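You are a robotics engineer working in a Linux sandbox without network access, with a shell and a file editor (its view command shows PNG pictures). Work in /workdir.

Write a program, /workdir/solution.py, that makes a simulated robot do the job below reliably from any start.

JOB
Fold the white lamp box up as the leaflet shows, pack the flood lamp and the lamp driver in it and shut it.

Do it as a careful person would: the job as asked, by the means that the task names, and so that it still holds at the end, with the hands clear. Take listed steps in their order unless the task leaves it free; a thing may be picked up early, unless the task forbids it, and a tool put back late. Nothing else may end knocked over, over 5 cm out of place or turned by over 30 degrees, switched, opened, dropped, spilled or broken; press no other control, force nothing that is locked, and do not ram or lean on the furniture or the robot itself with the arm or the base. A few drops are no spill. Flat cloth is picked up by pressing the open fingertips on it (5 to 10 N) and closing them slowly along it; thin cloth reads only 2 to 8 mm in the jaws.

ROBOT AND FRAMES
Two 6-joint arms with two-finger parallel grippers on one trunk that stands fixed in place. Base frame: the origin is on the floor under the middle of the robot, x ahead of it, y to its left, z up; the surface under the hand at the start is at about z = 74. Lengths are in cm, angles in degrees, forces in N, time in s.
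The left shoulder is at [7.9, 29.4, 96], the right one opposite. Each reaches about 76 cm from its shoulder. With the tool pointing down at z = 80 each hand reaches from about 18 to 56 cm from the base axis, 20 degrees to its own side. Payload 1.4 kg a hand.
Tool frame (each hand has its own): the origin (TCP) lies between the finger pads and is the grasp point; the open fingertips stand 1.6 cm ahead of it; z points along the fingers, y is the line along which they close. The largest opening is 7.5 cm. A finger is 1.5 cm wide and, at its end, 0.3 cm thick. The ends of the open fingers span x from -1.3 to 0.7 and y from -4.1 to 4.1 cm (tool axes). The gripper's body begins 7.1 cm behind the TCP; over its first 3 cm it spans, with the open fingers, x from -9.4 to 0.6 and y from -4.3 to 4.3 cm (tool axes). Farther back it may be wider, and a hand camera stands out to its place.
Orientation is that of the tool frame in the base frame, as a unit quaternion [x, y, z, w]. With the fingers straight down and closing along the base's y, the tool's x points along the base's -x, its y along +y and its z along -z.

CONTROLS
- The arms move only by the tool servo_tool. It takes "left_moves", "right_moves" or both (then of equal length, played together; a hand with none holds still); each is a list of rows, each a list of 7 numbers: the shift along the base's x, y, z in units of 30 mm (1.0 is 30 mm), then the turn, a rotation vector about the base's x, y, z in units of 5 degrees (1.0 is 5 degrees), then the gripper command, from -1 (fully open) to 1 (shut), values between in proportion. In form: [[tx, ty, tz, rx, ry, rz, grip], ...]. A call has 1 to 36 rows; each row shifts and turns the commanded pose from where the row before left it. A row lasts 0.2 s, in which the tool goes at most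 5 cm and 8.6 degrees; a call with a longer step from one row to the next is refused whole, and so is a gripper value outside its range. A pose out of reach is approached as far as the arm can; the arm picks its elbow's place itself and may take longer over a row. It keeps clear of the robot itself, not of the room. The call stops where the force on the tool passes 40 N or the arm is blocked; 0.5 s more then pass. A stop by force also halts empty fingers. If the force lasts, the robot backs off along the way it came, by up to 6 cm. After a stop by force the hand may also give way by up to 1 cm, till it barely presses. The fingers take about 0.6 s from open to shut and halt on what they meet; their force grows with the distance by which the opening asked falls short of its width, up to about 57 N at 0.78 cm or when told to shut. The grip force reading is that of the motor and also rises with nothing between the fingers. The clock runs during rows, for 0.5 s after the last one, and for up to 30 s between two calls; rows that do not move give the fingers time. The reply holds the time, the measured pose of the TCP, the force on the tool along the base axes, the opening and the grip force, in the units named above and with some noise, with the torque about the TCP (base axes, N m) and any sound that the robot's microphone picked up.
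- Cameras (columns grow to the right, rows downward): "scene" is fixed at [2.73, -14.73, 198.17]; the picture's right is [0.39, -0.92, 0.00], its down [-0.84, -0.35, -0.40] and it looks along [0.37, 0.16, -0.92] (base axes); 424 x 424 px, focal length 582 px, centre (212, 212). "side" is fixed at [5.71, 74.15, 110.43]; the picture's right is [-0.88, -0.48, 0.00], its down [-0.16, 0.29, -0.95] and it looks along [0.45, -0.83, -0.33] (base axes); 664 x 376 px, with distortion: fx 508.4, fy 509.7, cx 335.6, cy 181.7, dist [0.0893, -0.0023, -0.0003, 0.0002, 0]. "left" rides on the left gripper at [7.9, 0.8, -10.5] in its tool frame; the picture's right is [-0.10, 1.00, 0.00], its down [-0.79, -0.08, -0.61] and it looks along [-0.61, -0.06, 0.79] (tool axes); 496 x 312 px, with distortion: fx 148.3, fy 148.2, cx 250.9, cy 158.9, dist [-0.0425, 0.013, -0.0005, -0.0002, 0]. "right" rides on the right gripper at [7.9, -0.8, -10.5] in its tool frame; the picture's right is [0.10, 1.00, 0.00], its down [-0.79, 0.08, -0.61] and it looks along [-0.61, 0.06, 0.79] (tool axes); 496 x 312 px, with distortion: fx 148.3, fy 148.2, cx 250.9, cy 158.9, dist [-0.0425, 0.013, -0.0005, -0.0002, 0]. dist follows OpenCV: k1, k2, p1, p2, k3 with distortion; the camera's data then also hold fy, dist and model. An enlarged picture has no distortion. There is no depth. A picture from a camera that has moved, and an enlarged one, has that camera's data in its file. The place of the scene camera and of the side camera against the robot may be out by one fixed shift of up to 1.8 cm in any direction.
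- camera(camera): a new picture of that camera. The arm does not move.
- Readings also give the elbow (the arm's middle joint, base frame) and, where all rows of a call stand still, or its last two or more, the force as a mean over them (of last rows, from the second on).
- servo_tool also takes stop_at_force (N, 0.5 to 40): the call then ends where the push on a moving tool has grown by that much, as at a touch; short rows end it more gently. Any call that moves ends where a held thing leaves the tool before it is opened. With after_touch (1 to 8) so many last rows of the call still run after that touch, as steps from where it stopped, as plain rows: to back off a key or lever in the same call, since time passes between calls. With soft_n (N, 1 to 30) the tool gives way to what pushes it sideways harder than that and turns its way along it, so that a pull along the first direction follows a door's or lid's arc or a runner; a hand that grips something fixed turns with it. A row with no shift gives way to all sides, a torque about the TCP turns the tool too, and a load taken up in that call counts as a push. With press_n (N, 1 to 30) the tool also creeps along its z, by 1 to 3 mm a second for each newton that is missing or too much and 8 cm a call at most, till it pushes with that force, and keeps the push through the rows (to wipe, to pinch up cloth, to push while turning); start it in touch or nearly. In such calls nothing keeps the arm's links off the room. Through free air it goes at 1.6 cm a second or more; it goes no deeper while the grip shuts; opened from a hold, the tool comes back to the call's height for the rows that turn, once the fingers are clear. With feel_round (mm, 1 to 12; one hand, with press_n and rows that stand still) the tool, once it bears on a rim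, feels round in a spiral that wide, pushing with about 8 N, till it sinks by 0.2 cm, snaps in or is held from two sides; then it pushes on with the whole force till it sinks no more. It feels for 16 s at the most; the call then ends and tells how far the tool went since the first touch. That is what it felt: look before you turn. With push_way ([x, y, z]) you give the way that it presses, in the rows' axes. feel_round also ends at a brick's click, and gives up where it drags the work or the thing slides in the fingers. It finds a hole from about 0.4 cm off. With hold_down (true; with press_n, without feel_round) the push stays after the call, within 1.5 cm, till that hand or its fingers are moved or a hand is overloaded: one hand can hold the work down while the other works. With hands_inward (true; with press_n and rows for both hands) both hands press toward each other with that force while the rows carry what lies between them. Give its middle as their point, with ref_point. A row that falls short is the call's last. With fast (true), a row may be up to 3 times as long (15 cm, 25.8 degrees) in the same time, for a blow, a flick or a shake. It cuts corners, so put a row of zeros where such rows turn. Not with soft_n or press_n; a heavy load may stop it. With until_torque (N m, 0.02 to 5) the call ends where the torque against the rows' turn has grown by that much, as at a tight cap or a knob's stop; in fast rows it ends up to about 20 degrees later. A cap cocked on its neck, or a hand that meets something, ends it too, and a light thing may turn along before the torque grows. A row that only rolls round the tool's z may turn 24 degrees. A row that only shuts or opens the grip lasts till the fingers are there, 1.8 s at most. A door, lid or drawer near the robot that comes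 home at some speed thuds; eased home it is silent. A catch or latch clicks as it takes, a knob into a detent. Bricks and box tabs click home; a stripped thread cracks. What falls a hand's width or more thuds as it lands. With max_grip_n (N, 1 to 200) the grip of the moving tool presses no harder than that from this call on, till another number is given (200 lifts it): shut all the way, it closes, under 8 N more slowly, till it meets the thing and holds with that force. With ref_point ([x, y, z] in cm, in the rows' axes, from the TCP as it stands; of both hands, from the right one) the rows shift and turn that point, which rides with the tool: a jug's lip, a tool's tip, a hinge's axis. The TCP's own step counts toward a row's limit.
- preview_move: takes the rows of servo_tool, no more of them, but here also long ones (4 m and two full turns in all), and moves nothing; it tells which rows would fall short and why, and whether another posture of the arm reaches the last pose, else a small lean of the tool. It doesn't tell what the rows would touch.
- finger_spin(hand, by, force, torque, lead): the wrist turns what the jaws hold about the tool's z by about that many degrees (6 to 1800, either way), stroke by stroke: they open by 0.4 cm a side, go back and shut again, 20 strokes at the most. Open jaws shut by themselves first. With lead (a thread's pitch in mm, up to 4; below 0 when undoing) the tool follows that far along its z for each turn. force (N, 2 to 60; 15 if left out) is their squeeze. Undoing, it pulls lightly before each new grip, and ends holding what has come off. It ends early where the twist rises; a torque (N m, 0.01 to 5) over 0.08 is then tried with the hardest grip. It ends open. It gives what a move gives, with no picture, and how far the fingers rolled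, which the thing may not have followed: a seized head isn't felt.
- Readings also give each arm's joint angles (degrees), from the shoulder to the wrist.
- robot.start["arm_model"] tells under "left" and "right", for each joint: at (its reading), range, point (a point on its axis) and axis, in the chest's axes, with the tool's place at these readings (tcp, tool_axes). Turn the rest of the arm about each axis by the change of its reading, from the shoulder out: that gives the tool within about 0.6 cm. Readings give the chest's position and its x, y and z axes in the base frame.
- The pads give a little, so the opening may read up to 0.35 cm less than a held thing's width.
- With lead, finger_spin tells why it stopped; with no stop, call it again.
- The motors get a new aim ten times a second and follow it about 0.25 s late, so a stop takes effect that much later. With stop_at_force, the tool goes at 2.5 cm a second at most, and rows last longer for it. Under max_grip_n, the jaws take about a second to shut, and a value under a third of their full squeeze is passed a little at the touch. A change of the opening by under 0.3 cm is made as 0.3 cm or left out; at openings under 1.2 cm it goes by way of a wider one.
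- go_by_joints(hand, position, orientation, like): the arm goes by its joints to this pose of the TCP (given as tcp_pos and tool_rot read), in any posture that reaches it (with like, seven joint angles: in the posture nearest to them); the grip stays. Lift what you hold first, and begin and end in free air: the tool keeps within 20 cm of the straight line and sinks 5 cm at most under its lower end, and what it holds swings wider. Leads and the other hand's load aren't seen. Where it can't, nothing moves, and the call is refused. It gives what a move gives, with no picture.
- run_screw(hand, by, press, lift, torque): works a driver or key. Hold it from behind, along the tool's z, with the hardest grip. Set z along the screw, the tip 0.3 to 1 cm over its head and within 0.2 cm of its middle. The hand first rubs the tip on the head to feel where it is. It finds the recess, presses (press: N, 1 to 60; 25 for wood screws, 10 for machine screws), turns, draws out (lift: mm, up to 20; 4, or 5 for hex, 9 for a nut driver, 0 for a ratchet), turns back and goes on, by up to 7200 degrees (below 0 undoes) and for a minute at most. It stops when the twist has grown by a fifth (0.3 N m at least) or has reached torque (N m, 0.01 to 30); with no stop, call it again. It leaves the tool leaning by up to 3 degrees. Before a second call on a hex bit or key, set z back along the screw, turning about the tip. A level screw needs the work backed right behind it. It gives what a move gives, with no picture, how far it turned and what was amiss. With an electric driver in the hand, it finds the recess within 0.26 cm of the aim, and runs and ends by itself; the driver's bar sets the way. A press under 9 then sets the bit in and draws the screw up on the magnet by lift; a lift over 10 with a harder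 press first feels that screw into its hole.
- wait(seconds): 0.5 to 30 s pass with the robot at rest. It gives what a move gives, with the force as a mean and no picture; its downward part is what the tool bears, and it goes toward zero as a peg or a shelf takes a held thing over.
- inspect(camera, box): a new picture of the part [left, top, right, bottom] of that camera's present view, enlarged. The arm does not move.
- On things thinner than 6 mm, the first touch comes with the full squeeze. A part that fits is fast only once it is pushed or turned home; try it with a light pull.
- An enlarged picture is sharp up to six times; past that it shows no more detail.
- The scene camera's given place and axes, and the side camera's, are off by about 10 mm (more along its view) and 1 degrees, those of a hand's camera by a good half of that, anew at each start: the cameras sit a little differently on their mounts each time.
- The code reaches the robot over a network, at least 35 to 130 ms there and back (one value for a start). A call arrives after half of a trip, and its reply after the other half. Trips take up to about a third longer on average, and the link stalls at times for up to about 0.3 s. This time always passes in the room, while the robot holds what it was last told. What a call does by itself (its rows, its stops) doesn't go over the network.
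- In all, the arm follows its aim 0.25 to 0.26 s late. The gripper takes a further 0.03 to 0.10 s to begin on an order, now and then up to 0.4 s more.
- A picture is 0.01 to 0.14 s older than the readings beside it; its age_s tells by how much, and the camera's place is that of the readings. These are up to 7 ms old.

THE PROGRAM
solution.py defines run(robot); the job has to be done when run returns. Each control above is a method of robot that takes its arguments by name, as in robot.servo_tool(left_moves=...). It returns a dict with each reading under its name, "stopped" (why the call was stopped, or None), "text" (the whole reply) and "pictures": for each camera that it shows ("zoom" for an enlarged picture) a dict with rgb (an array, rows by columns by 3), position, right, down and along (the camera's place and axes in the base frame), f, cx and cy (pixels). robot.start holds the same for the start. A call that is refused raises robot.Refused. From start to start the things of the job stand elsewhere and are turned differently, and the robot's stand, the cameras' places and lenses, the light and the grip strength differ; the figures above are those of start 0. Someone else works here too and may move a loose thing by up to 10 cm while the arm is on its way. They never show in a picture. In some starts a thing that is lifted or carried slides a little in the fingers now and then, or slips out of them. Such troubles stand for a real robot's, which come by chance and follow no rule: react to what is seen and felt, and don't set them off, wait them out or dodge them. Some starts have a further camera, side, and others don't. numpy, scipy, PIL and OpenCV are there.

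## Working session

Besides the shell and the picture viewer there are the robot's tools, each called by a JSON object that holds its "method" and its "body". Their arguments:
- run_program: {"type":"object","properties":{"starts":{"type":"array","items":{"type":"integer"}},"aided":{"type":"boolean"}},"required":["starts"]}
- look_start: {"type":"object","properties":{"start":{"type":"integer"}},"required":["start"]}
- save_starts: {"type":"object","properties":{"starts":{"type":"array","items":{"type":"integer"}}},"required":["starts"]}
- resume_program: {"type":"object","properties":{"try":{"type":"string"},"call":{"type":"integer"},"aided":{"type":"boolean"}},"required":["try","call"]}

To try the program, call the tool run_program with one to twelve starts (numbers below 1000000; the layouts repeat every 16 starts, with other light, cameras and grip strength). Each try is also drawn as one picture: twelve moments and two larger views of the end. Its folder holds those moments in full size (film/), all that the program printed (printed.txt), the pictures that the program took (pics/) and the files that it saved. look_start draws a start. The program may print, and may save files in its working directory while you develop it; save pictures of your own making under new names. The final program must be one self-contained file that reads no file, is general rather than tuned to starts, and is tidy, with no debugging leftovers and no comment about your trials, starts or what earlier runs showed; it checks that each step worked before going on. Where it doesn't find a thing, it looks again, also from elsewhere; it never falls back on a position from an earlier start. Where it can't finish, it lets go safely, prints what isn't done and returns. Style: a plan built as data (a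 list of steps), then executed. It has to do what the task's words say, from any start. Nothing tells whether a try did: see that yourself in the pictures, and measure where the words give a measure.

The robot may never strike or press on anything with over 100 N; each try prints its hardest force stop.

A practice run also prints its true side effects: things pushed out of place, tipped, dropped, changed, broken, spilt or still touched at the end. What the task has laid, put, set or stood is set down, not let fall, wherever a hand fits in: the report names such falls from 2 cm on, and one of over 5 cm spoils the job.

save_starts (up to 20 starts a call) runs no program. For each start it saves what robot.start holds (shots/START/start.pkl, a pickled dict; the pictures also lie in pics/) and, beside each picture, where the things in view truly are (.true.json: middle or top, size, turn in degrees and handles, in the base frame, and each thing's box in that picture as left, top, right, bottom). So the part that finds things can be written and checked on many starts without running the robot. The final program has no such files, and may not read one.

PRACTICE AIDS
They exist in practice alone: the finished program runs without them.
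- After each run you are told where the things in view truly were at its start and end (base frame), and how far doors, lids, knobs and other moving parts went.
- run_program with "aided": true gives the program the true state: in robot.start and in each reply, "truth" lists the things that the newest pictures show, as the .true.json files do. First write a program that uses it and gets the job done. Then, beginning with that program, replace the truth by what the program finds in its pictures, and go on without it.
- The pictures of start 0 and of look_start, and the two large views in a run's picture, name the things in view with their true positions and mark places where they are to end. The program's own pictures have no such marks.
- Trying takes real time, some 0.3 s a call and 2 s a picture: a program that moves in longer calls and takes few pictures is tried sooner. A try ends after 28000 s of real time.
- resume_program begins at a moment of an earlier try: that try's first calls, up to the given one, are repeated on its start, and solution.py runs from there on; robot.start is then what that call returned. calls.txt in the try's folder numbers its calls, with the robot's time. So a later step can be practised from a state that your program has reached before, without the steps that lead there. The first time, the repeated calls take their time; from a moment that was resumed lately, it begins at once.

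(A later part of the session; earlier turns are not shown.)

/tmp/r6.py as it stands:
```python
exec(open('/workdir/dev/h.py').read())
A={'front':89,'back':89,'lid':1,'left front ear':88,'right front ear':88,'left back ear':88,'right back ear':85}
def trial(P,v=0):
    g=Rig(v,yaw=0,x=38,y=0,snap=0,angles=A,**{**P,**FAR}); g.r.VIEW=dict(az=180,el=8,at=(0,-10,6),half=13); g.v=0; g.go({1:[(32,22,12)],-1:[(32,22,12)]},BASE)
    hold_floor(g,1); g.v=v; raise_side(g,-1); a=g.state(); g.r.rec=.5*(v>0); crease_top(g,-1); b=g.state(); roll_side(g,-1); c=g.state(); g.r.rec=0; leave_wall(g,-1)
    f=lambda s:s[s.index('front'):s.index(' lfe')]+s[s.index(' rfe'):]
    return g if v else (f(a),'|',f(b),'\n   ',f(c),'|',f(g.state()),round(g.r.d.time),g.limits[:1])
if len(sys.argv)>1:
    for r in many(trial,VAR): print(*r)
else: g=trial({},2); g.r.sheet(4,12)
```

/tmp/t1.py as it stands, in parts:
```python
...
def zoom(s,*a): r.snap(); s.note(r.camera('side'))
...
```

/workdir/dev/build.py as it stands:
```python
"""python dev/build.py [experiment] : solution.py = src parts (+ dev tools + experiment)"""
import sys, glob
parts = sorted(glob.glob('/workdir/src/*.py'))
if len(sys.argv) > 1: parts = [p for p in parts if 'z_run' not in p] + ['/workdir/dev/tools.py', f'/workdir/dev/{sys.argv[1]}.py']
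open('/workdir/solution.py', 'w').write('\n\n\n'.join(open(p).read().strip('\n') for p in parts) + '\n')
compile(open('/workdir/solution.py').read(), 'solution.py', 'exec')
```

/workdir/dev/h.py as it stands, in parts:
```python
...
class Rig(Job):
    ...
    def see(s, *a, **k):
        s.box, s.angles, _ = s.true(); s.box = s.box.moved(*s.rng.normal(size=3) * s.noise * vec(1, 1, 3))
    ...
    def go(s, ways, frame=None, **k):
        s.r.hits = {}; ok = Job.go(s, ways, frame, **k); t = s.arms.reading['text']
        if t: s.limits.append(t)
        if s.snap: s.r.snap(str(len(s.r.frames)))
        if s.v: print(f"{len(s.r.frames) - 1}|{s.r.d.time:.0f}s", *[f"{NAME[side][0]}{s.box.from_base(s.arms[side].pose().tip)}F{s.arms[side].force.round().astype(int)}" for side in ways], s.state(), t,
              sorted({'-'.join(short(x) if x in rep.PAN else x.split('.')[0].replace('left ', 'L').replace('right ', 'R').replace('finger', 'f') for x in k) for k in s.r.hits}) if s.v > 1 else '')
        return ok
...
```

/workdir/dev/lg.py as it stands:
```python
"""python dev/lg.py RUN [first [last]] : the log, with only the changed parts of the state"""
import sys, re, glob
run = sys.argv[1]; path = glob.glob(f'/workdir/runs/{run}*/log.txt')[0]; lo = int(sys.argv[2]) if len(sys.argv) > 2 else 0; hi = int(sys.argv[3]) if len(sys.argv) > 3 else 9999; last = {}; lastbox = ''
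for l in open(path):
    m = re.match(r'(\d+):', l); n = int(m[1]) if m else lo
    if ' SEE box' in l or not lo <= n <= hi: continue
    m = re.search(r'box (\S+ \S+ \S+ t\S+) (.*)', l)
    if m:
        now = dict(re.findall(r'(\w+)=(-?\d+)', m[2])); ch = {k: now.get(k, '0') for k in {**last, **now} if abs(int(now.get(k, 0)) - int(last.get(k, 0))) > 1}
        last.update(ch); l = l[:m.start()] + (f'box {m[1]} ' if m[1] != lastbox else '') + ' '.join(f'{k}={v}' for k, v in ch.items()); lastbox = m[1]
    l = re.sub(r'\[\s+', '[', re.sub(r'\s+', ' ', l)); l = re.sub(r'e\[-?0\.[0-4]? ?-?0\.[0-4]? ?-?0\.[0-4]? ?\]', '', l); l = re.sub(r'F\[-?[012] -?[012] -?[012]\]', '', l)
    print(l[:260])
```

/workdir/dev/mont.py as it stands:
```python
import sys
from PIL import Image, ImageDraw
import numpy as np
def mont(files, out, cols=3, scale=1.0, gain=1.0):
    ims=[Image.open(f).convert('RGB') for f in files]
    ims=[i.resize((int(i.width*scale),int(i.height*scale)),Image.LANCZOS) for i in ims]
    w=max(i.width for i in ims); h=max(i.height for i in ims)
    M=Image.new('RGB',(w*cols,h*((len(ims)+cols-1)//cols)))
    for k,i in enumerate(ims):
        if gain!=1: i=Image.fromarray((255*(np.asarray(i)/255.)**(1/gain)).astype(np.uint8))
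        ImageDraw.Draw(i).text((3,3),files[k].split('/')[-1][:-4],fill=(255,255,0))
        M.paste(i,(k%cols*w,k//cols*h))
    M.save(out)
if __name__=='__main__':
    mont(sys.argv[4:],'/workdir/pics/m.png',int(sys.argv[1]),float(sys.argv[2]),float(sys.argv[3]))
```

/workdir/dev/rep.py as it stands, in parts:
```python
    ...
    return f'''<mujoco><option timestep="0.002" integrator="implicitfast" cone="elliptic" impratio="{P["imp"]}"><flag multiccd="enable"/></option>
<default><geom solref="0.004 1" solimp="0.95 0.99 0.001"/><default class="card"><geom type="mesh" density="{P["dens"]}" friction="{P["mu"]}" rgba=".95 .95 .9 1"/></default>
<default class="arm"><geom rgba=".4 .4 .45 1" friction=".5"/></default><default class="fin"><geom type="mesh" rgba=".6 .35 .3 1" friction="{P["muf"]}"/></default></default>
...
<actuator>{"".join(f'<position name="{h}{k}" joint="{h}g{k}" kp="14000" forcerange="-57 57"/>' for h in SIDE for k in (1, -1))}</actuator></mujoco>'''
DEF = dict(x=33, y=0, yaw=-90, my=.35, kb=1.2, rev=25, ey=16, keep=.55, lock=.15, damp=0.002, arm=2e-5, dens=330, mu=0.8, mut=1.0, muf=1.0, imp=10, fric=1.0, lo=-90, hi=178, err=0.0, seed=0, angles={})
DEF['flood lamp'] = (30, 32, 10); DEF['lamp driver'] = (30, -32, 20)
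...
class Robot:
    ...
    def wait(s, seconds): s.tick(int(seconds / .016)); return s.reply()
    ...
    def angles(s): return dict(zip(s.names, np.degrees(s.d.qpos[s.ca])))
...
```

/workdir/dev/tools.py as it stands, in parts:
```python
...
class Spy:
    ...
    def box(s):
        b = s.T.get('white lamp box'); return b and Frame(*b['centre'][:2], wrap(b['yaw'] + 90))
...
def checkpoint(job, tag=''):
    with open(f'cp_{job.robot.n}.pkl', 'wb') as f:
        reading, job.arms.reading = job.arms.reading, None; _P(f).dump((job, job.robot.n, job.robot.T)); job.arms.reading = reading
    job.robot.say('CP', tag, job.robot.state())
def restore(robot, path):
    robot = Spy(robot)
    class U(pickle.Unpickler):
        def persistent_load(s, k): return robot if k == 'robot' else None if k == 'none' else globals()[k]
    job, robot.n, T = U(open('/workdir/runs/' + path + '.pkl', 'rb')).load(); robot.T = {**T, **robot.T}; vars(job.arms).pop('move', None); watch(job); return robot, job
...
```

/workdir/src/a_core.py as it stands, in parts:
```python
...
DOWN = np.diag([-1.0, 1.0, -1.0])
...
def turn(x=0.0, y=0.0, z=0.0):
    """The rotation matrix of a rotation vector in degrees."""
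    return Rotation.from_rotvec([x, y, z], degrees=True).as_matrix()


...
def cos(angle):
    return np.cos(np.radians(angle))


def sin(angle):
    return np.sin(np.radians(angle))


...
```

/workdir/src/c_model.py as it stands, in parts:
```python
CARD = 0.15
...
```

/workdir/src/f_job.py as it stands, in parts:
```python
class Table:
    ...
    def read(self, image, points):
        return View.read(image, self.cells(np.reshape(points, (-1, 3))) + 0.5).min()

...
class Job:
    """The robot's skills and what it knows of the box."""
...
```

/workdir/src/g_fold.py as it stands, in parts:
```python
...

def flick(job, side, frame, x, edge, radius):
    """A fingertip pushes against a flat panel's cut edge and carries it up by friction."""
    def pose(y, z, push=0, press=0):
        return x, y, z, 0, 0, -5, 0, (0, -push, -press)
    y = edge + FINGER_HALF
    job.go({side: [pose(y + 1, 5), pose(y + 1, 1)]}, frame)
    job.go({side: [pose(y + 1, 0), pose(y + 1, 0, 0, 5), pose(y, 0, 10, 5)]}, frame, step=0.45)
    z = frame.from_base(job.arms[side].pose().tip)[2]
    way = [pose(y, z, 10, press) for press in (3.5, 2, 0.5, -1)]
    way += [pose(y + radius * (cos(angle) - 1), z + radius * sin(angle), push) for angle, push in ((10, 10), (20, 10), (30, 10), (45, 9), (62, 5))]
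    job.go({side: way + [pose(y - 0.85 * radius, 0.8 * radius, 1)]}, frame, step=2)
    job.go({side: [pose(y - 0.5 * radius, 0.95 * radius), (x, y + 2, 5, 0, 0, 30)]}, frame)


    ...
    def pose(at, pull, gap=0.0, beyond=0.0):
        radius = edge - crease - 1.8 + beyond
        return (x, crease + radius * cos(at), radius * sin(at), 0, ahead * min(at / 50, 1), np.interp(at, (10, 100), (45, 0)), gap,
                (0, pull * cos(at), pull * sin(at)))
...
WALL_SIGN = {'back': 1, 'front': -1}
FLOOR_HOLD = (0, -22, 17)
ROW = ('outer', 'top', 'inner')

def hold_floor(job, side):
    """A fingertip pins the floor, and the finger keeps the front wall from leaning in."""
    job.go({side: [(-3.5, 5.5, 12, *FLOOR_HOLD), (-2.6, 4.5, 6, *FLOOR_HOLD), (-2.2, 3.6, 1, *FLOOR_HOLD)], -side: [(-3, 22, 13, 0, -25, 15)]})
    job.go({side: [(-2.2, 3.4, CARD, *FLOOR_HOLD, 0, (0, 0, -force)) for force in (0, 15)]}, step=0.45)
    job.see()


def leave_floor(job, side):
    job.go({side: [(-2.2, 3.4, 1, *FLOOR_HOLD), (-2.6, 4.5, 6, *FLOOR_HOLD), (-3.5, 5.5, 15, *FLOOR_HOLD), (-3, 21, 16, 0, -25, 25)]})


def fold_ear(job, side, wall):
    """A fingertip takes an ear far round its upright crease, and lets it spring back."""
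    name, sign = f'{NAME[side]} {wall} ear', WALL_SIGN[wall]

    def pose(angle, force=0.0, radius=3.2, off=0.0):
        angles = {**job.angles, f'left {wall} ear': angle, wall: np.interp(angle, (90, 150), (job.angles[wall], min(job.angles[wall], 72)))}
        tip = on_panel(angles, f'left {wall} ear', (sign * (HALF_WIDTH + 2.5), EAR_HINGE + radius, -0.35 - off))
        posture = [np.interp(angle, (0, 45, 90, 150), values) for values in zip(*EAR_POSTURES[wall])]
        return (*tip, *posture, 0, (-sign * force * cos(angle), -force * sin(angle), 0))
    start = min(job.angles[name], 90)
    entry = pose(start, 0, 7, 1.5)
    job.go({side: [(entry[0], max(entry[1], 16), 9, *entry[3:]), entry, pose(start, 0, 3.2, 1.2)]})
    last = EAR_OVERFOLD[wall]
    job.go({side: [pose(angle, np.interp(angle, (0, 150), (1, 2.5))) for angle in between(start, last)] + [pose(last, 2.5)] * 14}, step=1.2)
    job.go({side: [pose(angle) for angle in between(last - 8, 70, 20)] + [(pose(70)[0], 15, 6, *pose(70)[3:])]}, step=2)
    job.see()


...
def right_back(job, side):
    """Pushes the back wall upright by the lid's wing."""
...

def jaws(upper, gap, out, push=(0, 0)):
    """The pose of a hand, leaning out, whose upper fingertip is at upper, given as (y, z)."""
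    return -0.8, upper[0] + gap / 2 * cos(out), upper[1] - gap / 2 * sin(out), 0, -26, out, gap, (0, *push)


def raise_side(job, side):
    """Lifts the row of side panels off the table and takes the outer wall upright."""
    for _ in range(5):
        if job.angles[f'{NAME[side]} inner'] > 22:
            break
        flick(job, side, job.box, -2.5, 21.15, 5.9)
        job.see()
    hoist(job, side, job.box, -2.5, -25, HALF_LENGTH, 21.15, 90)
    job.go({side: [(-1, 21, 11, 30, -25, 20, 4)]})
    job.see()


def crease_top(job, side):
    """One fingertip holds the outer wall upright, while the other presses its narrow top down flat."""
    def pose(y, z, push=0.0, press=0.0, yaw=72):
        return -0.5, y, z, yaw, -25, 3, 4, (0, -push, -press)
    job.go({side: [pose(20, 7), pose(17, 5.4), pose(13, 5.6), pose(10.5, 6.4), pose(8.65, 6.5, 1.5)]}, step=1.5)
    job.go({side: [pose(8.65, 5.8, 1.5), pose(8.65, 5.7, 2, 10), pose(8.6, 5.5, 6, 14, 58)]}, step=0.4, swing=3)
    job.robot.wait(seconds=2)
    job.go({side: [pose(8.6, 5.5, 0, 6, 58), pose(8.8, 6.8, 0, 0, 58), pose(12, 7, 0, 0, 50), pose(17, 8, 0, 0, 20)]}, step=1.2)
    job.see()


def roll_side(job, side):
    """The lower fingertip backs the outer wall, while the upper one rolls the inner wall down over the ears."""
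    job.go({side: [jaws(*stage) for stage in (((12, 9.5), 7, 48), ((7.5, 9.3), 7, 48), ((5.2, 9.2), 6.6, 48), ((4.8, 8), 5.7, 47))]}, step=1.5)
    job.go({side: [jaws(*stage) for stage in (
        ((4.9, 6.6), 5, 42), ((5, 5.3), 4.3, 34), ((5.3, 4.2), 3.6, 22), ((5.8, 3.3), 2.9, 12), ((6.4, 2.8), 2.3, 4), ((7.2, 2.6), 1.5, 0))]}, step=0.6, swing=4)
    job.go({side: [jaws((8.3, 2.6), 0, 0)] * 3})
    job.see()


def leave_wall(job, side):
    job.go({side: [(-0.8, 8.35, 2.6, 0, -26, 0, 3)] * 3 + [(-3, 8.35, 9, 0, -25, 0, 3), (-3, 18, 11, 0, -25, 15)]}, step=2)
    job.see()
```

View /workdir/runs/029_start0/film.png

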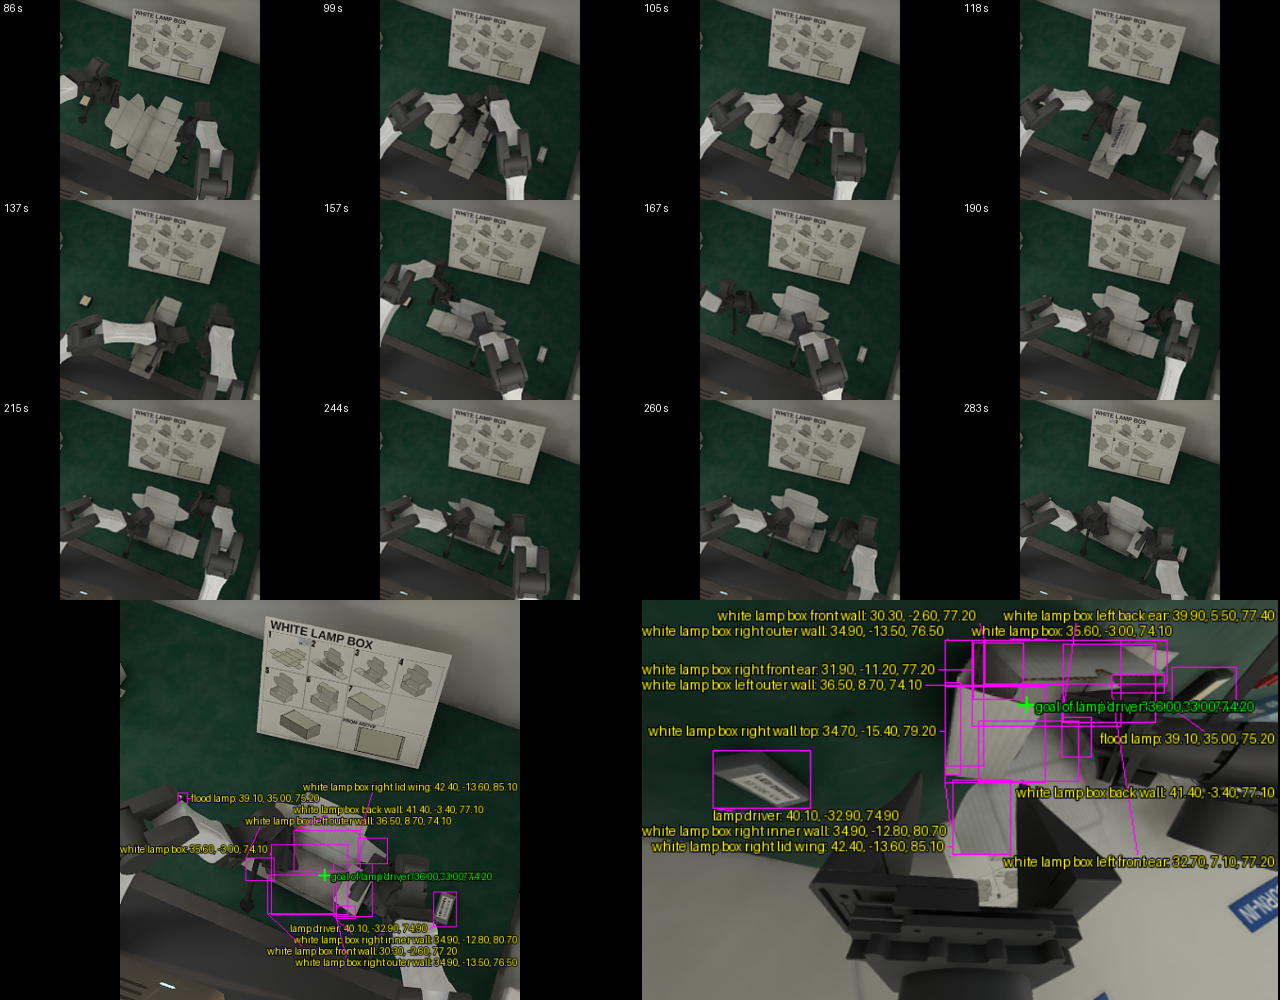

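```bash
cd /workdir
sed -i 's|<default class="card"><geom type="mesh"|<default class="card"><geom type="mesh" solimp="{P["ci"]} {1 - (1 - P["ci"]) / 5} 0.001"|; s|kb=1.2, rev|kb=1.35, ci=.99, rev|' dev/rep.py
python - <<'E'
import re
s=open('/workdir/src/g_fold.py').read()
a=s.index("def hold_floor"); b=s.index("def fold_ear")
s=s[:a]+'''def hold_floor(job, side):
    """A fingertip pins the floor."""
    job.go({side: [(-1.5, 5, 12, *FLOOR_HOLD), (-0.5, 3.6, 4, *FLOOR_HOLD), (-0.2, 3.2, 1, *FLOOR_HOLD)], -side: [(-3, 22, 13, 0, -25, 15)]})
    job.go({side: [(-0.2, 3.2, CARD, *FLOOR_HOLD, 0, (0, 0, -force)) for force in (0, 15)]}, step=0.45)
    job.see()


def leave_floor(job, side):
    job.go({side: [(-0.2, 3.2, 1, *FLOOR_HOLD), (-0.5, 3.6, 4, *FLOOR_HOLD), (-2, 5, 14, *FLOOR_HOLD), (-3, 21, 16, 0, -25, 25)]})


'''+s[b:]
s=s.replace("FLOOR_HOLD = (0, -22, 17)","FLOOR_HOLD = (-85, -10, 28)")
a=s.index("def crease_top"); b=s.index("def roll_side")
s=s[:a]+'''def crease_top(job, side):
    """One fingertip holds the outer wall upright, while the other finger's pad presses its narrow top down flat."""
    job.go({side: [jaws(*stage) for stage in (((14, 9.5), 7, 48), ((7.5, 9.3), 7, 55), ((6.2, 8.6), 6.4, 65), ((6.6, 7.2), 5.6, 68))]}, step=1.5)
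    job.go({side: [jaws((6.9, 6.3), 5, 70, (-1, -3)), jaws((7, 6), 5, 70, (-2, -20))]}, step=0.5)
    job.robot.wait(seconds=4)
    job.see()
    job.go({side: [jaws((7, 6), 5, 70, (-1, -2)), jaws((6.4, 7.4), 5.6, 62)]}, step=1)
    job.see()


'''+s[b:]
s=s.replace("(((12, 9.5), 7, 48), ((7.5, 9.3), 7, 48), ((5.2, 9.2), 6.6, 48), ((4.8, 8), 5.7, 47))","(((5.2, 8.2), 6.2, 52), ((4.8, 7.6), 5.7, 47))")
s=s.replace('''    job.go({side: [jaws((8.3, 2.6), 0, 0)] * 3})''','''    job.go({side: [jaws((8.0, 2.6), 0.7, 0)] * 3})''')
open('/workdir/src/g_fold.py','w').write(s)
E
time python /tmp/r6.py
```

```text
-1|9s r[ -2.6 -22.5   1.1]F[0 0 0] 38.0 -0.0 0 t0 front=87 back=85 lfe=86 lbe=86 rfe=86 rbe=83   ['box-Lf-1', 'box-Lf1']
-1|12s r[ -2.6 -21.4   0. ]F[ -1 -12   6] 38.0 0.0 0 t0 front=87 back=85 lfe=86 lbe=86 rfe=86 rbe=83   ['Rf1-riw', 'Rf1-table', 'box-Lf-1', 'box-Lf1']
-1|14s r[ -1.9 -17.1   5.4]F[ 0 -2  2] 38.0 0.1 0 t0 front=87 back=68 lid=5 lfe=86 lbe=86 rfe=86 rbe=83 rt=2 ri=27 rw=30   ['Rbody-rlw', 'Rf1-riw', 'Rf1-table', 'box-Lf-1', 'box-Lf1']
-1|16s r[ -2.5 -23.5   5. ]F[0 0 0] 38.0 0.1 0 t0 front=87 back=68 lfe=86 lbe=86 rfe=86 rbe=83 rt=2 ri=27 rw=13   ['Rbody-rlw', 'box-Lf-1']
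-1|17s r[ -2.6 -19.    2.3]F[0 0 0] 38.0 0.1 0 t0 front=87 back=68 lfe=86 lbe=86 rfe=86 rbe=83 rt=2 ri=27 rw=13   ['box-Lf-1']
-1|19s r[ -2.5 -18.5   3. ]F[-1 -2  2] 38.0 0.1 0 t0 front=87 back=68 lfe=86 lbe=86 rfe=86 rbe=83 ri=42 rw=13   ['Rf-1-riw', 'Rf1-riw', 'box-Lf-1']
-1|23s r[ -1.6 -15.6   9.2]F[ 3 12 -8] 38.2 0.1 2 t0 front=87 back=68 lfe=86 lbe=86 rfe=88 rbe=85 ro=40 ri=28 rw=13   ['Rf-1-riw', 'Rf1-riw', 'box-Lf-1', 'box-Lf1']
-1|24s r[ -2.4 -17.   12.1]F[0 0 0] 38.2 0.1 2 t0 front=87 back=68 lfe=86 lbe=86 rfe=88 rbe=85 ro=39 ri=27 rw=13   ['box-Lf-1']
-1|26s r[ -1.  -21.   11.1]F[0 0 0] 38.2 0.1 2 t0 front=87 back=68 lfe=86 lbe=86 rfe=88 rbe=85 ro=39 ri=27 rw=13   ['box-Lf-1']
6|29s r[-0.8 -9.3  3.5]F[ -4 -14   5] 38.2 0.1 2 t0 front=87 back=68 lfe=86 lbe=86 rfe=88 rbe=85 ro=28 ri=50 rw=13   ['Rbody-riw', 'Rf-1-row', 'Rf-1-rwt', 'box-Lf-1', 'riw-Rslide1']
10|31s r[-0.6 -9.8  2.8]F[  1 -14  27] 38.2 0.2 2 t0 front=90 back=68 lfe=86 lbe=86 rfe=85 rbe=85 ro=19 rt=3 ri=55 rw=13   ['Rbody-riw', 'Rf-1-riw', 'Rf-1-row', 'Rf-1-rwt', 'Rf-1-table', 'Rf1-rfe', 'box-Lf-1', 'riw-Rslide1']
22|37s r[-0.8 -8.7  3.5]F[ 2 -4  0] 38.2 0.4 2 t0 front=89 back=68 lfe=86 lbe=86 rfe=84 rbe=85 ro=34 ri=53 rw=13   ['Rbody-riw', 'Rf-1-row', 'Rf-1-rwt', 'Rf-1-table', 'Rf1-rfe', 'box-Lf-1', 'riw-Rslide1']
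24|38s r[-1.2 -8.   4. ]F[ 0 -1 -2] 38.2 0.3 2 t0 front=88 back=68 lfe=86 lbe=86 rfe=86 rbe=85 ro=57 rt=2 ri=37 rw=13   ['Rbody-riw', 'Rf-1-row', 'Rf-1-rwt', 'box-Lf-1', 'riw-Rslide1']
30|41s r[-1.2 -7.8  4.5]F[-5 -2 14] 38.2 0.4 2 t0 front=87 back=68 lfe=86 lbe=86 rfe=90 rbe=90 ro=91 rt=-5 ri=18 rw=13   ['Rbody-riw', 'Rf-1-riw', 'Rf-1-row', 'Rf-1-rwt', 'Rf1-riw', 'box-Lf-1', 'riw-Rslide1']
32|42s r[-1.1 -8.2  4.6]F[-6 -2 16] 38.2 0.4 2 t0 front=87 back=68 lfe=86 lbe=86 rfe=91 rbe=90 ro=91 rt=-4 ri=9 rw=13   ['Rbody-riw', 'Rf-1-riw', 'Rf-1-rwt', 'Rf1-riw', 'box-Lf-1', 'riw-Rslide1']
32|45s r[ -3.5 -15.7  10.7]F[ 1  7 -7] 38.1 0.2 1 t3 front=87 back=68 lfe=86 lbe=86 lo=3 rfe=88 rbe=85 ro=41 ri=24 rw=13   ['Rbody-riw', 'Rf-1-riw', 'Rf-1-rwt', 'Rf1-riw', 'box-Lf-1']
real	0m12.720s
user	0m12.536s
sys	0m0.156s
```

```bash
cd /workdir; python - <<'E'
s=open('/workdir/src/g_fold.py').read()
s=s.replace('''    def pose(y, z, push=0, press=0):
        return x, y, z, 0, 0, -5, 0, (0, -push, -press)''','''    def pose(y, z, push=0, press=0):
        return x, y, z, 0, ahead * np.clip((z - 2) / 2.5, 0, 1), -5, 0, (0, -push, -press)''')
s=s.replace("def flick(job, side, frame, x, edge, radius):","def flick(job, side, frame, x, edge, radius, ahead=0):")
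s=s.replace("[pose(y + 1, 5), pose(y + 1, 1)]","[pose(y + 1, 2), pose(y + 1, 1)]")
s=s.replace("(x, y + 2, 5, 0, 0, 30)]","(x, y + 2, 5, 0, ahead / 2, 30)]")
s=s.replace("flick(job, side, job.box, -2.5, 21.15, 5.9)","flick(job, side, job.box, -2.5, 21.15, 5.9, -20)")
s=s.replace("(((14, 9.5), 7, 48), ((7.5, 9.3), 7, 55), ((6.2, 8.6), 6.4, 65), ((6.6, 7.2), 5.6, 68))","(((21, 9), 6, 60), ((17, 8.3), 6, 62), ((9, 8.8), 6.4, 65), ((6.2, 8.6), 6.4, 65), ((6.6, 7.2), 5.6, 68))")
open('/workdir/src/g_fold.py','w').write(s)
E
time python /tmp/r6.py | cut -c1-260 | tail -9
```

```text
-1|25s r[ -2.4 -17.   12.1]F[0 0 0] 38.1 0.0 2 t0 front=87 back=82 lfe=86 lbe=86 rfe=88 rbe=85 ro=38 ri=30   ['box-Lf-1']
-1|26s r[ -1.  -21.   11.1]F[0 0 0] 38.1 0.0 2 t0 front=87 back=82 lfe=86 lbe=86 rfe=88 rbe=85 ro=38 ri=30   ['box-Lf-1']
8|31s r[-1.1 -7.7  5. ]F[-1 -2  5] 38.1 0.0 2 t0 front=87 back=82 lfe=86 lbe=86 rfe=90 rbe=90 ro=91 rt=10 ri=64   ['Rf-1-row', 'Rf1-riw', 'box-Lf-1']
12|33s r[-1.  -7.9  3.7]F[ 1  0 22] 38.2 0.0 2 t0 front=87 back=82 lfe=86 lbe=86 rfe=89 rbe=88 ro=86 rt=80 ri=30   ['Rf-1-row', 'Rf1-riw', 'Rf1-rwt', 'box-Lf-1']
23|38s r[-0.8 -7.9  4.8]F[0 0 0] 38.2 0.1 2 t0 front=87 back=82 lfe=86 lbe=86 rfe=88 rbe=87 ro=79 rt=45 ri=49   ['Rf-1-row', 'Rf1-riw', 'Rf1-rwt', 'box-Lf-1']
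26|40s r[-0.7 -6.9  5.5]F[ 0 -2  2] 38.2 0.1 2 t0 front=87 back=82 lfe=86 lbe=86 rfe=89 rbe=89 ro=88 rt=43 ri=47   ['Rf-1-row', 'Rf1-riw', 'box-Lf-1']
32|43s r[-0.4 -7.9  2.8]F[0 0 0] 38.2 0.1 2 t0 front=87 back=82 lfe=86 lbe=86 rfe=89 rbe=89 ro=90 rt=67 ri=99   ['Rf-1-row', 'Rf1-riw', 'box-Lf-1']
34|44s r[-0.6 -8.4  2.8]F[0 1 1] 38.2 0.1 2 t0 front=87 back=82 lfe=86 lbe=86 rfe=89 rbe=89 ro=89 rt=68 ri=111   ['Rf-1-row', 'Rf1-riw', 'box-Lf-1']
34|47s r[ -3.  -18.1  10.9]F[0 0 0] 38.2 0.1 2 t0 front=87 back=82 lfe=86 lbe=86 rfe=88 rbe=85 ro=50 rt=44 ri=64   ['Rf-1-row', 'Rf-1-rwt', 'Rf1-riw', 'box-Lf-1']
real	0m12.738s
user	0m12.807s
sys	0m0.120s
```

View /workdir/pics/m.png

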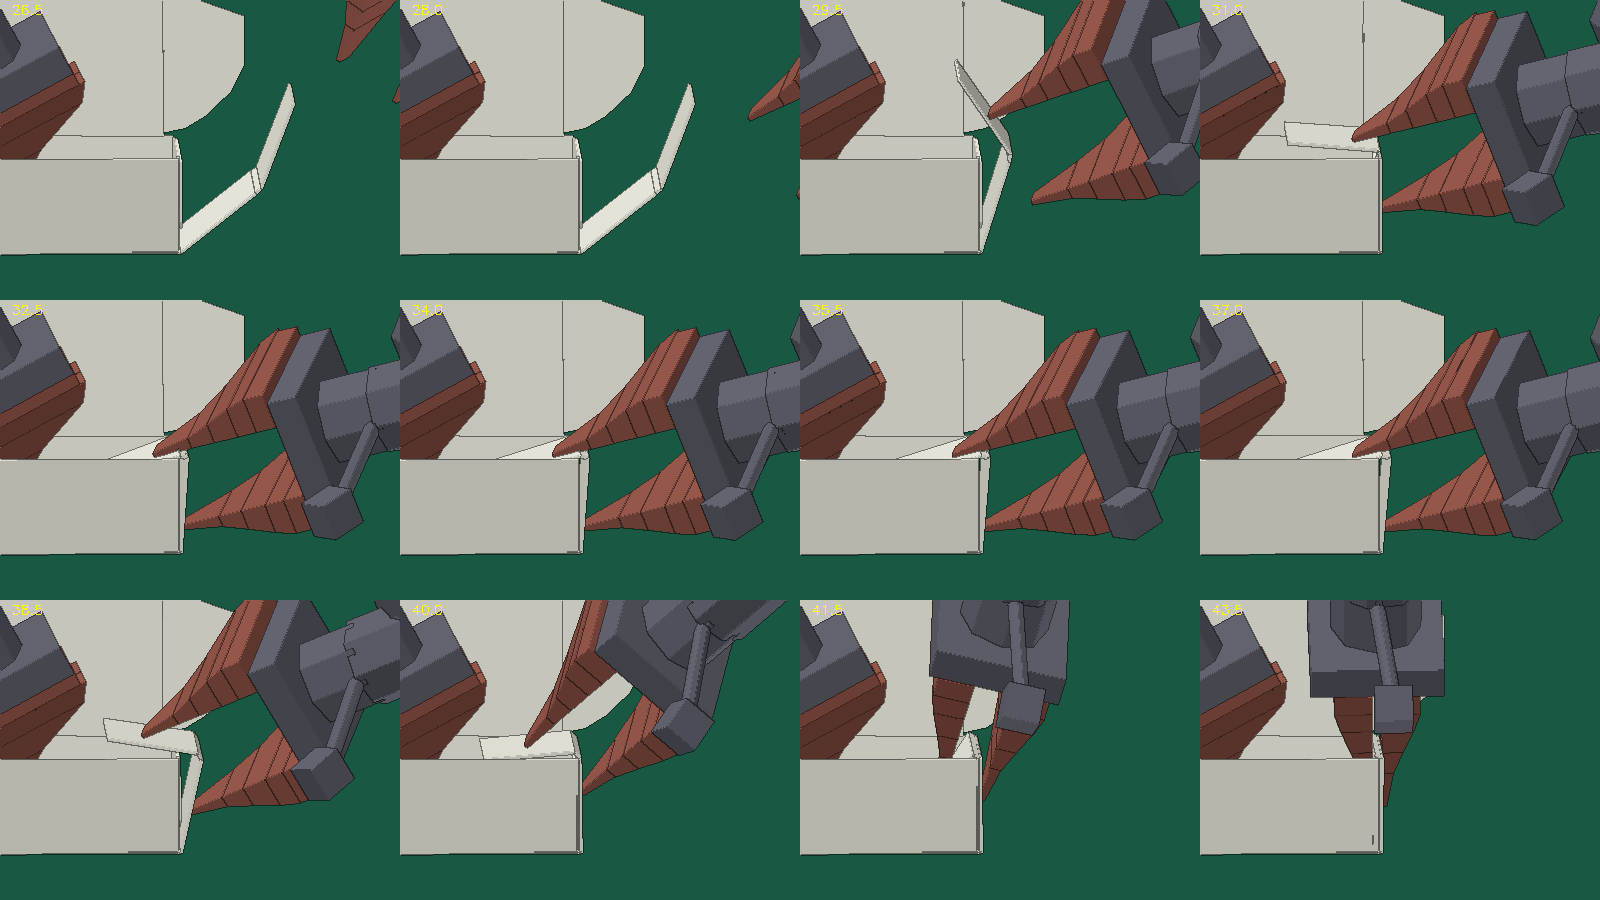

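```bash
cd /workdir; python - <<'E'
s=open('/workdir/src/g_fold.py').read()
a=s.index("def jaws"); b=s.index("def raise_side")
s=s[:a]+'''def jaws(job, side, stages):
    """Poses of a hand that closes across a side wall. A stage: the upper fingertip's y and z, opening, outward lean and push."""
    def pose(y, z, gap, out, push=0, press=0):
        place = job.box.pose(side, -1, y + gap / 2 * cos(out), z - gap / 2 * sin(out), gap=gap, push=(0, -push, -press))
        return place._replace(axes=job.box.axes @ turn(-side * out) @ turn(y=-25) @ DOWN)
    return {side: [pose(*stage) for stage in stages]}


'''+s[b:]
a=s.index("def crease_top"); b=s.index("def leave_wall")
s=s[:a]+'''def crease_top(job, side):
    """One fingertip holds the outer wall upright, while the other finger's pad presses its narrow top down flat."""
    job.go(jaws(job, side, ((21, 9, 6, 60), (17, 8.3, 6, 62), (9, 8.8, 6.4, 65), (6.2, 8.6, 6.4, 65), (6.6, 7.2, 5.6, 68))), step=1.5)
    job.go(jaws(job, side, ((6.9, 6.3, 5, 70, 1, 3), (7, 6, 5, 70, 2, 20))), step=0.5)
    job.robot.wait(seconds=4)
    job.see()
    job.go(jaws(job, side, ((7, 6, 5, 70, 1, 2), (6.4, 7.4, 5.6, 62))), step=1)
    job.see()


def roll_side(job, side):
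    """The lower fingertip backs the outer wall, while the upper one rolls the inner wall down over the ears."""
    job.go(jaws(job, side, ((5.2, 8.2, 6.2, 52), (4.8, 7.6, 5.7, 47))), step=1.5)
    job.go(jaws(job, side, ((4.9, 6.6, 5, 42), (5, 5.3, 4.3, 34), (5.3, 4.2, 3.6, 22), (5.8, 3.3, 2.9, 12), (6.4, 2.8, 2.3, 4), (7.2, 2.6, 1.5, 0))), step=0.6, swing=4)
    job.go(jaws(job, side, [(8, 2.6, 0.7, 0)] * 3))
    job.see()


'''+s[b:]
open('/workdir/src/g_fold.py','w').write(s)
E
sed -i 's/raise_side(g,-1); a=/raise_side(g,-1); right_back(g,-1); a=/' /tmp/r6.py; python /tmp/r6.py | cut -c1-260 | tail -16
cat > dev/e23.py <<'E'
Job.see = true_see
def run(robot):
    robot, g = restore(robot, '028_start0/cp_102'); g.see(); say = robot.say; side = -1; job = g
    g.go({1: [(-2.0, 2.5, 1.5, 0, -22, 17), (-2, 3.2, 12, 0, -22, 17)]}); hold_floor(g, 1)
    raise_side(g, -1)
    if g.angles['back'] < 88: right_back(g, -1)
    checkpoint(g, 'raised'); crease_top(g, -1); checkpoint(g, 'top'); roll_side(g, -1); checkpoint(g, 'rolled')
    g.go(jaws(g, -1, [(8.3, 2.6, 0, 0)] * 3)); leave_wall(g, -1)
E
python dev/build.py e23
```

```text
-1|16s r[ -2.4 -23.5   5. ]F[0 0 0] 38.0 0.1 0 t0 front=87 back=85 lfe=86 lbe=86 rfe=86 rbe=83 ri=34   ['Rf1-riw', 'box-Lf-1']
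-1|18s r[ -2.6 -19.    2.3]F[0 0 0] 38.0 0.1 0 t0 front=87 back=85 lfe=86 lbe=86 rfe=86 rbe=83 ri=34   ['box-Lf-1']
-1|20s r[ -2.5 -18.5   3. ]F[-2  5  4] 38.0 0.1 0 t0 front=87 back=85 lfe=86 lbe=86 rfe=86 rbe=83 ri=42   ['Rf-1-riw', 'Rf1-riw', 'box-Lf-1']
-1|23s r[ -1.6 -15.8   9.2]F[ -3 -10   8] 38.1 0.0 2 t0 front=87 back=82 lfe=86 lbe=86 rfe=88 rbe=85 ro=39 ri=30   ['Rf-1-riw', 'Rf1-riw', 'box-Lf-1', 'box-Lf1']
-1|25s r[ -2.4 -17.   12.1]F[0 0 0] 38.1 0.0 2 t0 front=87 back=82 lfe=86 lbe=86 rfe=88 rbe=85 ro=38 ri=30   ['box-Lf-1']
-1|26s r[ -1.  -21.   11.1]F[0 0 0] 38.1 0.0 2 t0 front=87 back=82 lfe=86 lbe=86 rfe=88 rbe=85 ro=38 ri=30   ['box-Lf-1']
-1|29s r[ 9.5 -9.6 10.5]F[0 0 0] 38.1 -0.0 2 t0 front=87 back=82 lfe=86 lbe=86 rfe=88 rbe=85 ro=38 ri=30   ['box-Lf-1']
-1|31s r[ 4.3 -9.9 10.9]F[1 0 1] 38.1 -0.0 1 t0 front=87 back=90 lid=11 tuck=-4 lfe=86 lbe=86 rfe=88 rbe=86 ro=37 ri=30 rw=15   ['Rf1-rlw', 'arm-tf', 'box-Lf-1']
-1|34s r[  3.1 -20.9  11. ]F[0 0 0] 38.1 -0.0 1 t0 front=87 back=88 lid=2 tuck=-2 lfe=86 lbe=86 rfe=88 rbe=85 ro=38 ri=30 rw=3   ['Rf1-rlw', 'arm-tf', 'box-Lf-1']
6|37s r[-1.2 -7.8  5.1]F[-2 -6 -4] 38.1 -0.0 1 t0 front=87 back=87 lid=2 tuck=-2 lfe=86 lbe=86 rfe=90 rbe=90 ro=91 rt=8 ri=58 rw=3   ['Rf-1-row', 'Rf1-riw', 'box-Lf-1']
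11|40s r[-1.2 -8.   3.4]F[ 1  0 19] 38.1 0.0 1 t0 front=87 back=87 lid=2 tuck=-2 lfe=86 lbe=86 rfe=89 rbe=89 ro=86 rt=88 ri=34 rw=3   ['Rf-1-row', 'Rf1-riw', 'Rf1-rwt', 'box-Lf-1']
22|45s r[-1.  -7.9  4.7]F[ 0 -3  2] 38.1 0.0 1 t0 front=87 back=87 lid=2 tuck=-2 lfe=86 lbe=86 rfe=88 rbe=88 ro=78 rt=51 ri=49 rw=3   ['Rf-1-row', 'Rf1-riw', 'Rf1-rwt', 'box-Lf-1']
24|46s r[-0.9 -6.9  5.5]F[ 0 -3  2] 38.1 0.0 1 t0 front=87 back=87 lid=2 tuck=-2 lfe=86 lbe=86 rfe=89 rbe=89 ro=88 rt=50 ri=49 rw=3   ['Rf-1-row', 'box-Lf-1']
31|50s r[-0.7 -7.8  2.8]F[0 0 2] 38.1 0.1 1 t0 front=87 back=87 lid=2 tuck=-2 lfe=86 lbe=86 rfe=89 rbe=89 ro=90 rt=77 ri=89 rw=3   ['Rf-1-row', 'Rf1-riw', 'box-Lf-1']
33|51s r[-0.8 -8.3  2.8]F[0 0 0] 38.1 0.1 1 t0 front=87 back=87 lid=2 tuck=-2 lfe=86 lbe=86 rfe=89 rbe=89 ro=89 rt=81 ri=99 rw=3 R  ['Rf-1-row', 'Rf1-riw', 'box-Lf-1']
33|54s r[ -3.  -18.1  10.9]F[0 0 0] 38.1 0.1 1 t0 front=87 back=87 lid=2 tuck=-2 lfe=86 lbe=86 rfe=89 rbe=89 ro=89 rt=80 ri=98 rw=3 R  ['box-Lf-1']
```

{"method": "resume_program", "body": {"try": "028_start0", "call": 102, "aided": true}}

```text
start 0: the program ran to its end; ended at 287 s after 24 calls; force stops 0; side effects: sales box is still touched; picture: runs/031_start0/film.png
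truly, at the start (base frame, cm): white lamp box middle [44.1, 5.0, 74.1], turned -27.0 degrees; flood lamp middle [42.2, 34.8, 75.2], turned 115.0 degrees; white lamp box inside top [44.3, 5.4, 74.2], turned -27.0 degrees; lamp driver middle [49.5, -24.1, 74.9], turned 42.0 degrees; white lamp box left back ear middle [38.3, 16.9, 74.1], turned to 0.0 degrees (shut 90.0, open 0.0); white lamp box left lid wing middle [42.5, 24.2, 74.1], turned to 0.0 degrees (shut 90.0, open 0.0); white lamp box left inner wall middle [27.8, 13.2, 74.1], turned to -0.0 degrees (shut 90.0, open 0.0); white lamp box left wall top middle [30.7, 11.8, 74.1], turned to -0.0 degrees (shut 90.0, open 0.0); white lamp box left outer wall middle [33.7, 10.3, 74.1], turned to -0.0 degrees (shut 90.0, open 0.0); white lamp box front wall middle [40.4, -2.3, 74.1], turned to 0.0 degrees (shut 90.0, open 0.0); white lamp box left front ear middle [31.1, 2.6, 74.1], turned to -0.0 degrees (shut 90.0, open 0.0); white lamp box back wall middle [47.8, 12.4, 74.1], turned to -0.0 degrees (shut 90.0, open 0.0); white lamp box lid middle [51.4, 19.6, 74.1], turned to -0.0 degrees (shut 90.0, open 0.0); white lamp box right front ear middle [50.0, -6.9, 74.1], turned to -0.0 degrees (shut 90.0, open 0.0); white lamp box tuck flap middle [54.9, 26.5, 74.1], turned to -0.0 degrees (shut 90.0, open 0.0); white lamp box right outer wall middle [54.6, -0.2, 74.1], turned to -0.0 degrees (shut 90.0, open 0.0)
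truly, at the end (base frame, cm): white lamp box middle [37.1, -0.5, 74.1], turned -90.0 degrees; flood lamp middle [39.1, 35.0, 75.2], turned 179.0 degrees; white lamp box inside top [37.5, -0.5, 74.2], turned -90.0 degrees; lamp driver middle [40.1, -32.9, 74.9], turned 0.0 degrees; white lamp box left front ear middle [34.1, 7.9, 77.1], turned to 88.5 degrees (shut 90.0, open 0.0); white lamp box left back ear middle [40.2, 7.7, 77.2], turned to 93.8 degrees (shut 90.0, open 0.0); white lamp box front wall middle [31.9, -0.5, 77.2], turned to 87.6 degrees (shut 90.0, open 0.0); white lamp box back wall middle [42.5, -0.5, 77.2], turned to 85.5 degrees (shut 90.0, open 0.0); white lamp box left outer wall middle [37.1, 11.2, 74.1], turned to 0.2 degrees (shut 90.0, open 0.0); white lamp box right wall top middle [37.1, -12.9, 79.2], turned to 47.9 degrees (shut 90.0, open 0.0); white lamp box left wall top middle [37.1, 14.6, 74.1], turned to -0.0 degrees (shut 90.0, open 0.0); white lamp box right inner wall middle [37.1, -10.1, 80.5], turned to 58.8 degrees (shut 90.0, open 0.0); white lamp box lid middle [43.1, -0.5, 85.3], turned to -0.3 degrees (shut 90.0, open 0.0); white lamp box right lid wing middle [42.8, -10.5, 85.3], turned to 8.0 degrees (shut 90.0, open 0.0); white lamp box left lid wing middle [43.1, 9.6, 85.3], turned to 0.1 degrees (shut 90.0, open 0.0); white lamp box right front ear middle [34.1, -8.9, 77.1], turned to 86.7 degrees (shut 90.0, open 0.0)
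truly, parts that move: white lamp box left back ear turns from 90 (shut) to 0 (open) degrees: 0 at the start, 0 to 93.9 on the way, 93.8 at the end; white lamp box left lid wing turns from 90 (shut) to 0 (open) degrees: 0 at the start, 0 to 0.1 on the way, 0.1 at the end; white lamp box left inner wall turns from 90 (shut) to 0 (open) degrees: -0 at the start, -0 to -0 on the way, -0 at the end; white lamp box left wall top turns from 90 (shut) to 0 (open) degrees: -0 at the start, -0 to -0 on the way, -0 at the end; white lamp box left outer wall turns from 90 (shut) to 0 (open) degrees: -0 at the start, -0 to 0.3 on the way, 0.2 at the end; white lamp box front wall turns from 90 (shut) to 0 (open) degrees: 0 at the start, 0 to 88.6 on the way, 87.6 at the end; white lamp box left front ear turns from 90 (shut) to 0 (open) degrees: -0 at the start, -0 to 88.6 on the way, 88.5 at the end; white lamp box back wall turns from 90 (shut) to 0 (open) degrees: -0 at the start, -0 to 92.1 on the way, 85.5 at the end
```

```bash
cd /workdir; python dev/lg.py 031
```

```text
103:230s l[-1.7 2.8 12.2] box 37.4 -0.2 2 t0 front=88 back=90 tuck=-4 lfe=89 lbe=94 rfe=87 rbe=83 rw=4
104:234s l[-0.6 3.7 0.7] r[-3.3 -22.3 12.8] back=87
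105:236s l[-0.5 3.6 -0. ]F[0 0 18] 
106:238s r[-2.8 -22.6 1. ] 
107:241s r[-2.3 -21.1 -0.3]F[-1 -12 3] 
108:244s r[-2.2 -17.1 5.6]e[0.3 -0.7 0.9]F[-2 -3 6] rt=2 ri=71
109:246s r[-2.5 -23.8 4.9] rt=0 ri=34
110:248s r[-2.7 -18.9 2.4] 
111:250s r[-2.2 -18.5 2.7]e[0.3 0.5 0.4] ri=42
112:254s r[-2.2 -14.9 8.9]F[2 4 -3] box 37.1 -0.5 0 t0 back=84 ri=18 ro=49
113:255s r[-2.3 -16.9 12.3] 
114:257s r[-1.3 -21. 10.8] 
115:260s r[9.3 -9.5 10.8] 
116:262s r[4.3 -9.9 10.7]e[1.2 -0.3 0.1]F[4 0 0] back=92 rbe=88 rw=23 ro=38
117:264s r[3. -20.8 10.9] back=90 rw=8
117:264s CP raised 
118:268s r[-0.9 -7.7 4.8] back=86 rfe=90 rbe=90 rt=12 ri=62 ro=90
119:270s r[-0.9 -8. 2.9]e[0.1 -0.2 -0.7]F[2 0 19] rt=79 ri=46 ro=86
121:277s r[-0.3 -7.9 5.3]e[0.7 -0.2 0.4] rbe=88 rt=48 ri=50 ro=81
121:277s CP top 
122:278s r[-0.6 -7.1 5.3] 
123:282s r[-0.6 -8. 2.9] rt=82 ri=88 ro=89
124:283s r[-0.5 -8.4 2.9]e[0.5 -0. 0.3] rbe=90 rt=72 ri=108
124:283s CP rolled 
125:284s r[-0.6 -8.2 2.9] 
126:287s r[-2.7 -18.2 11.1] rfe=87 rt=48 ri=59
```

```bash
cd /workdir; ls runs/002_start0/pics runs/003_start0/pics runs/004_start6/pics | head -60; grep -ril "click" runs/*/log.txt runs/*/printed.txt | head
```

```text
runs/002_start0/pics:
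000_left.json
000_left.png
000_right.json
000_right.png
000_scene.json
000_scene.png
000_side.json
000_side.png
001_zoom.json
001_zoom.png
002_zoom.json
002_zoom.png
003_zoom.json
003_zoom.png
004_zoom.json
004_zoom.png
005_zoom.json
005_zoom.png
006_zoom.json
006_zoom.png
007_zoom.json
007_zoom.png
008_zoom.json
008_zoom.png
009_zoom.json
009_zoom.png

runs/003_start0/pics:
000_left.json
000_left.png
000_right.json
000_right.png
000_scene.json
000_scene.png
000_side.json
000_side.png
020_zoom.json
020_zoom.png
023_zoom.json
023_zoom.png
024_zoom.json
024_zoom.png
026_zoom.json
026_zoom.png
028_zoom.json
028_zoom.png
031_zoom.json
031_zoom.png
033_zoom.json
033_zoom.png
034_zoom.json
034_zoom.png
035_zoom.json
035_zoom.png
036_zoom.json
036_zoom.png

runs/004_start6/pics:
000_left.json
```

```bash
cd /workdir; python -c "
from PIL import Image
import glob
for f in sorted(glob.glob('runs/002_start0/pics/*zoom.png')): print(f, Image.open(f).size)
"; python dev/mont.py 3 0.75 1.3 runs/002_start0/pics/00[1-9]_zoom.png
```

```text
runs/002_start0/pics/001_zoom.png (424, 424)
runs/002_start0/pics/002_zoom.png (424, 424)
runs/002_start0/pics/003_zoom.png (424, 424)
runs/002_start0/pics/004_zoom.png (424, 424)
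runs/002_start0/pics/005_zoom.png (424, 424)
runs/002_start0/pics/006_zoom.png (424, 424)
runs/002_start0/pics/007_zoom.png (424, 424)
runs/002_start0/pics/008_zoom.png (664, 377)
runs/002_start0/pics/009_zoom.png (664, 377)
```

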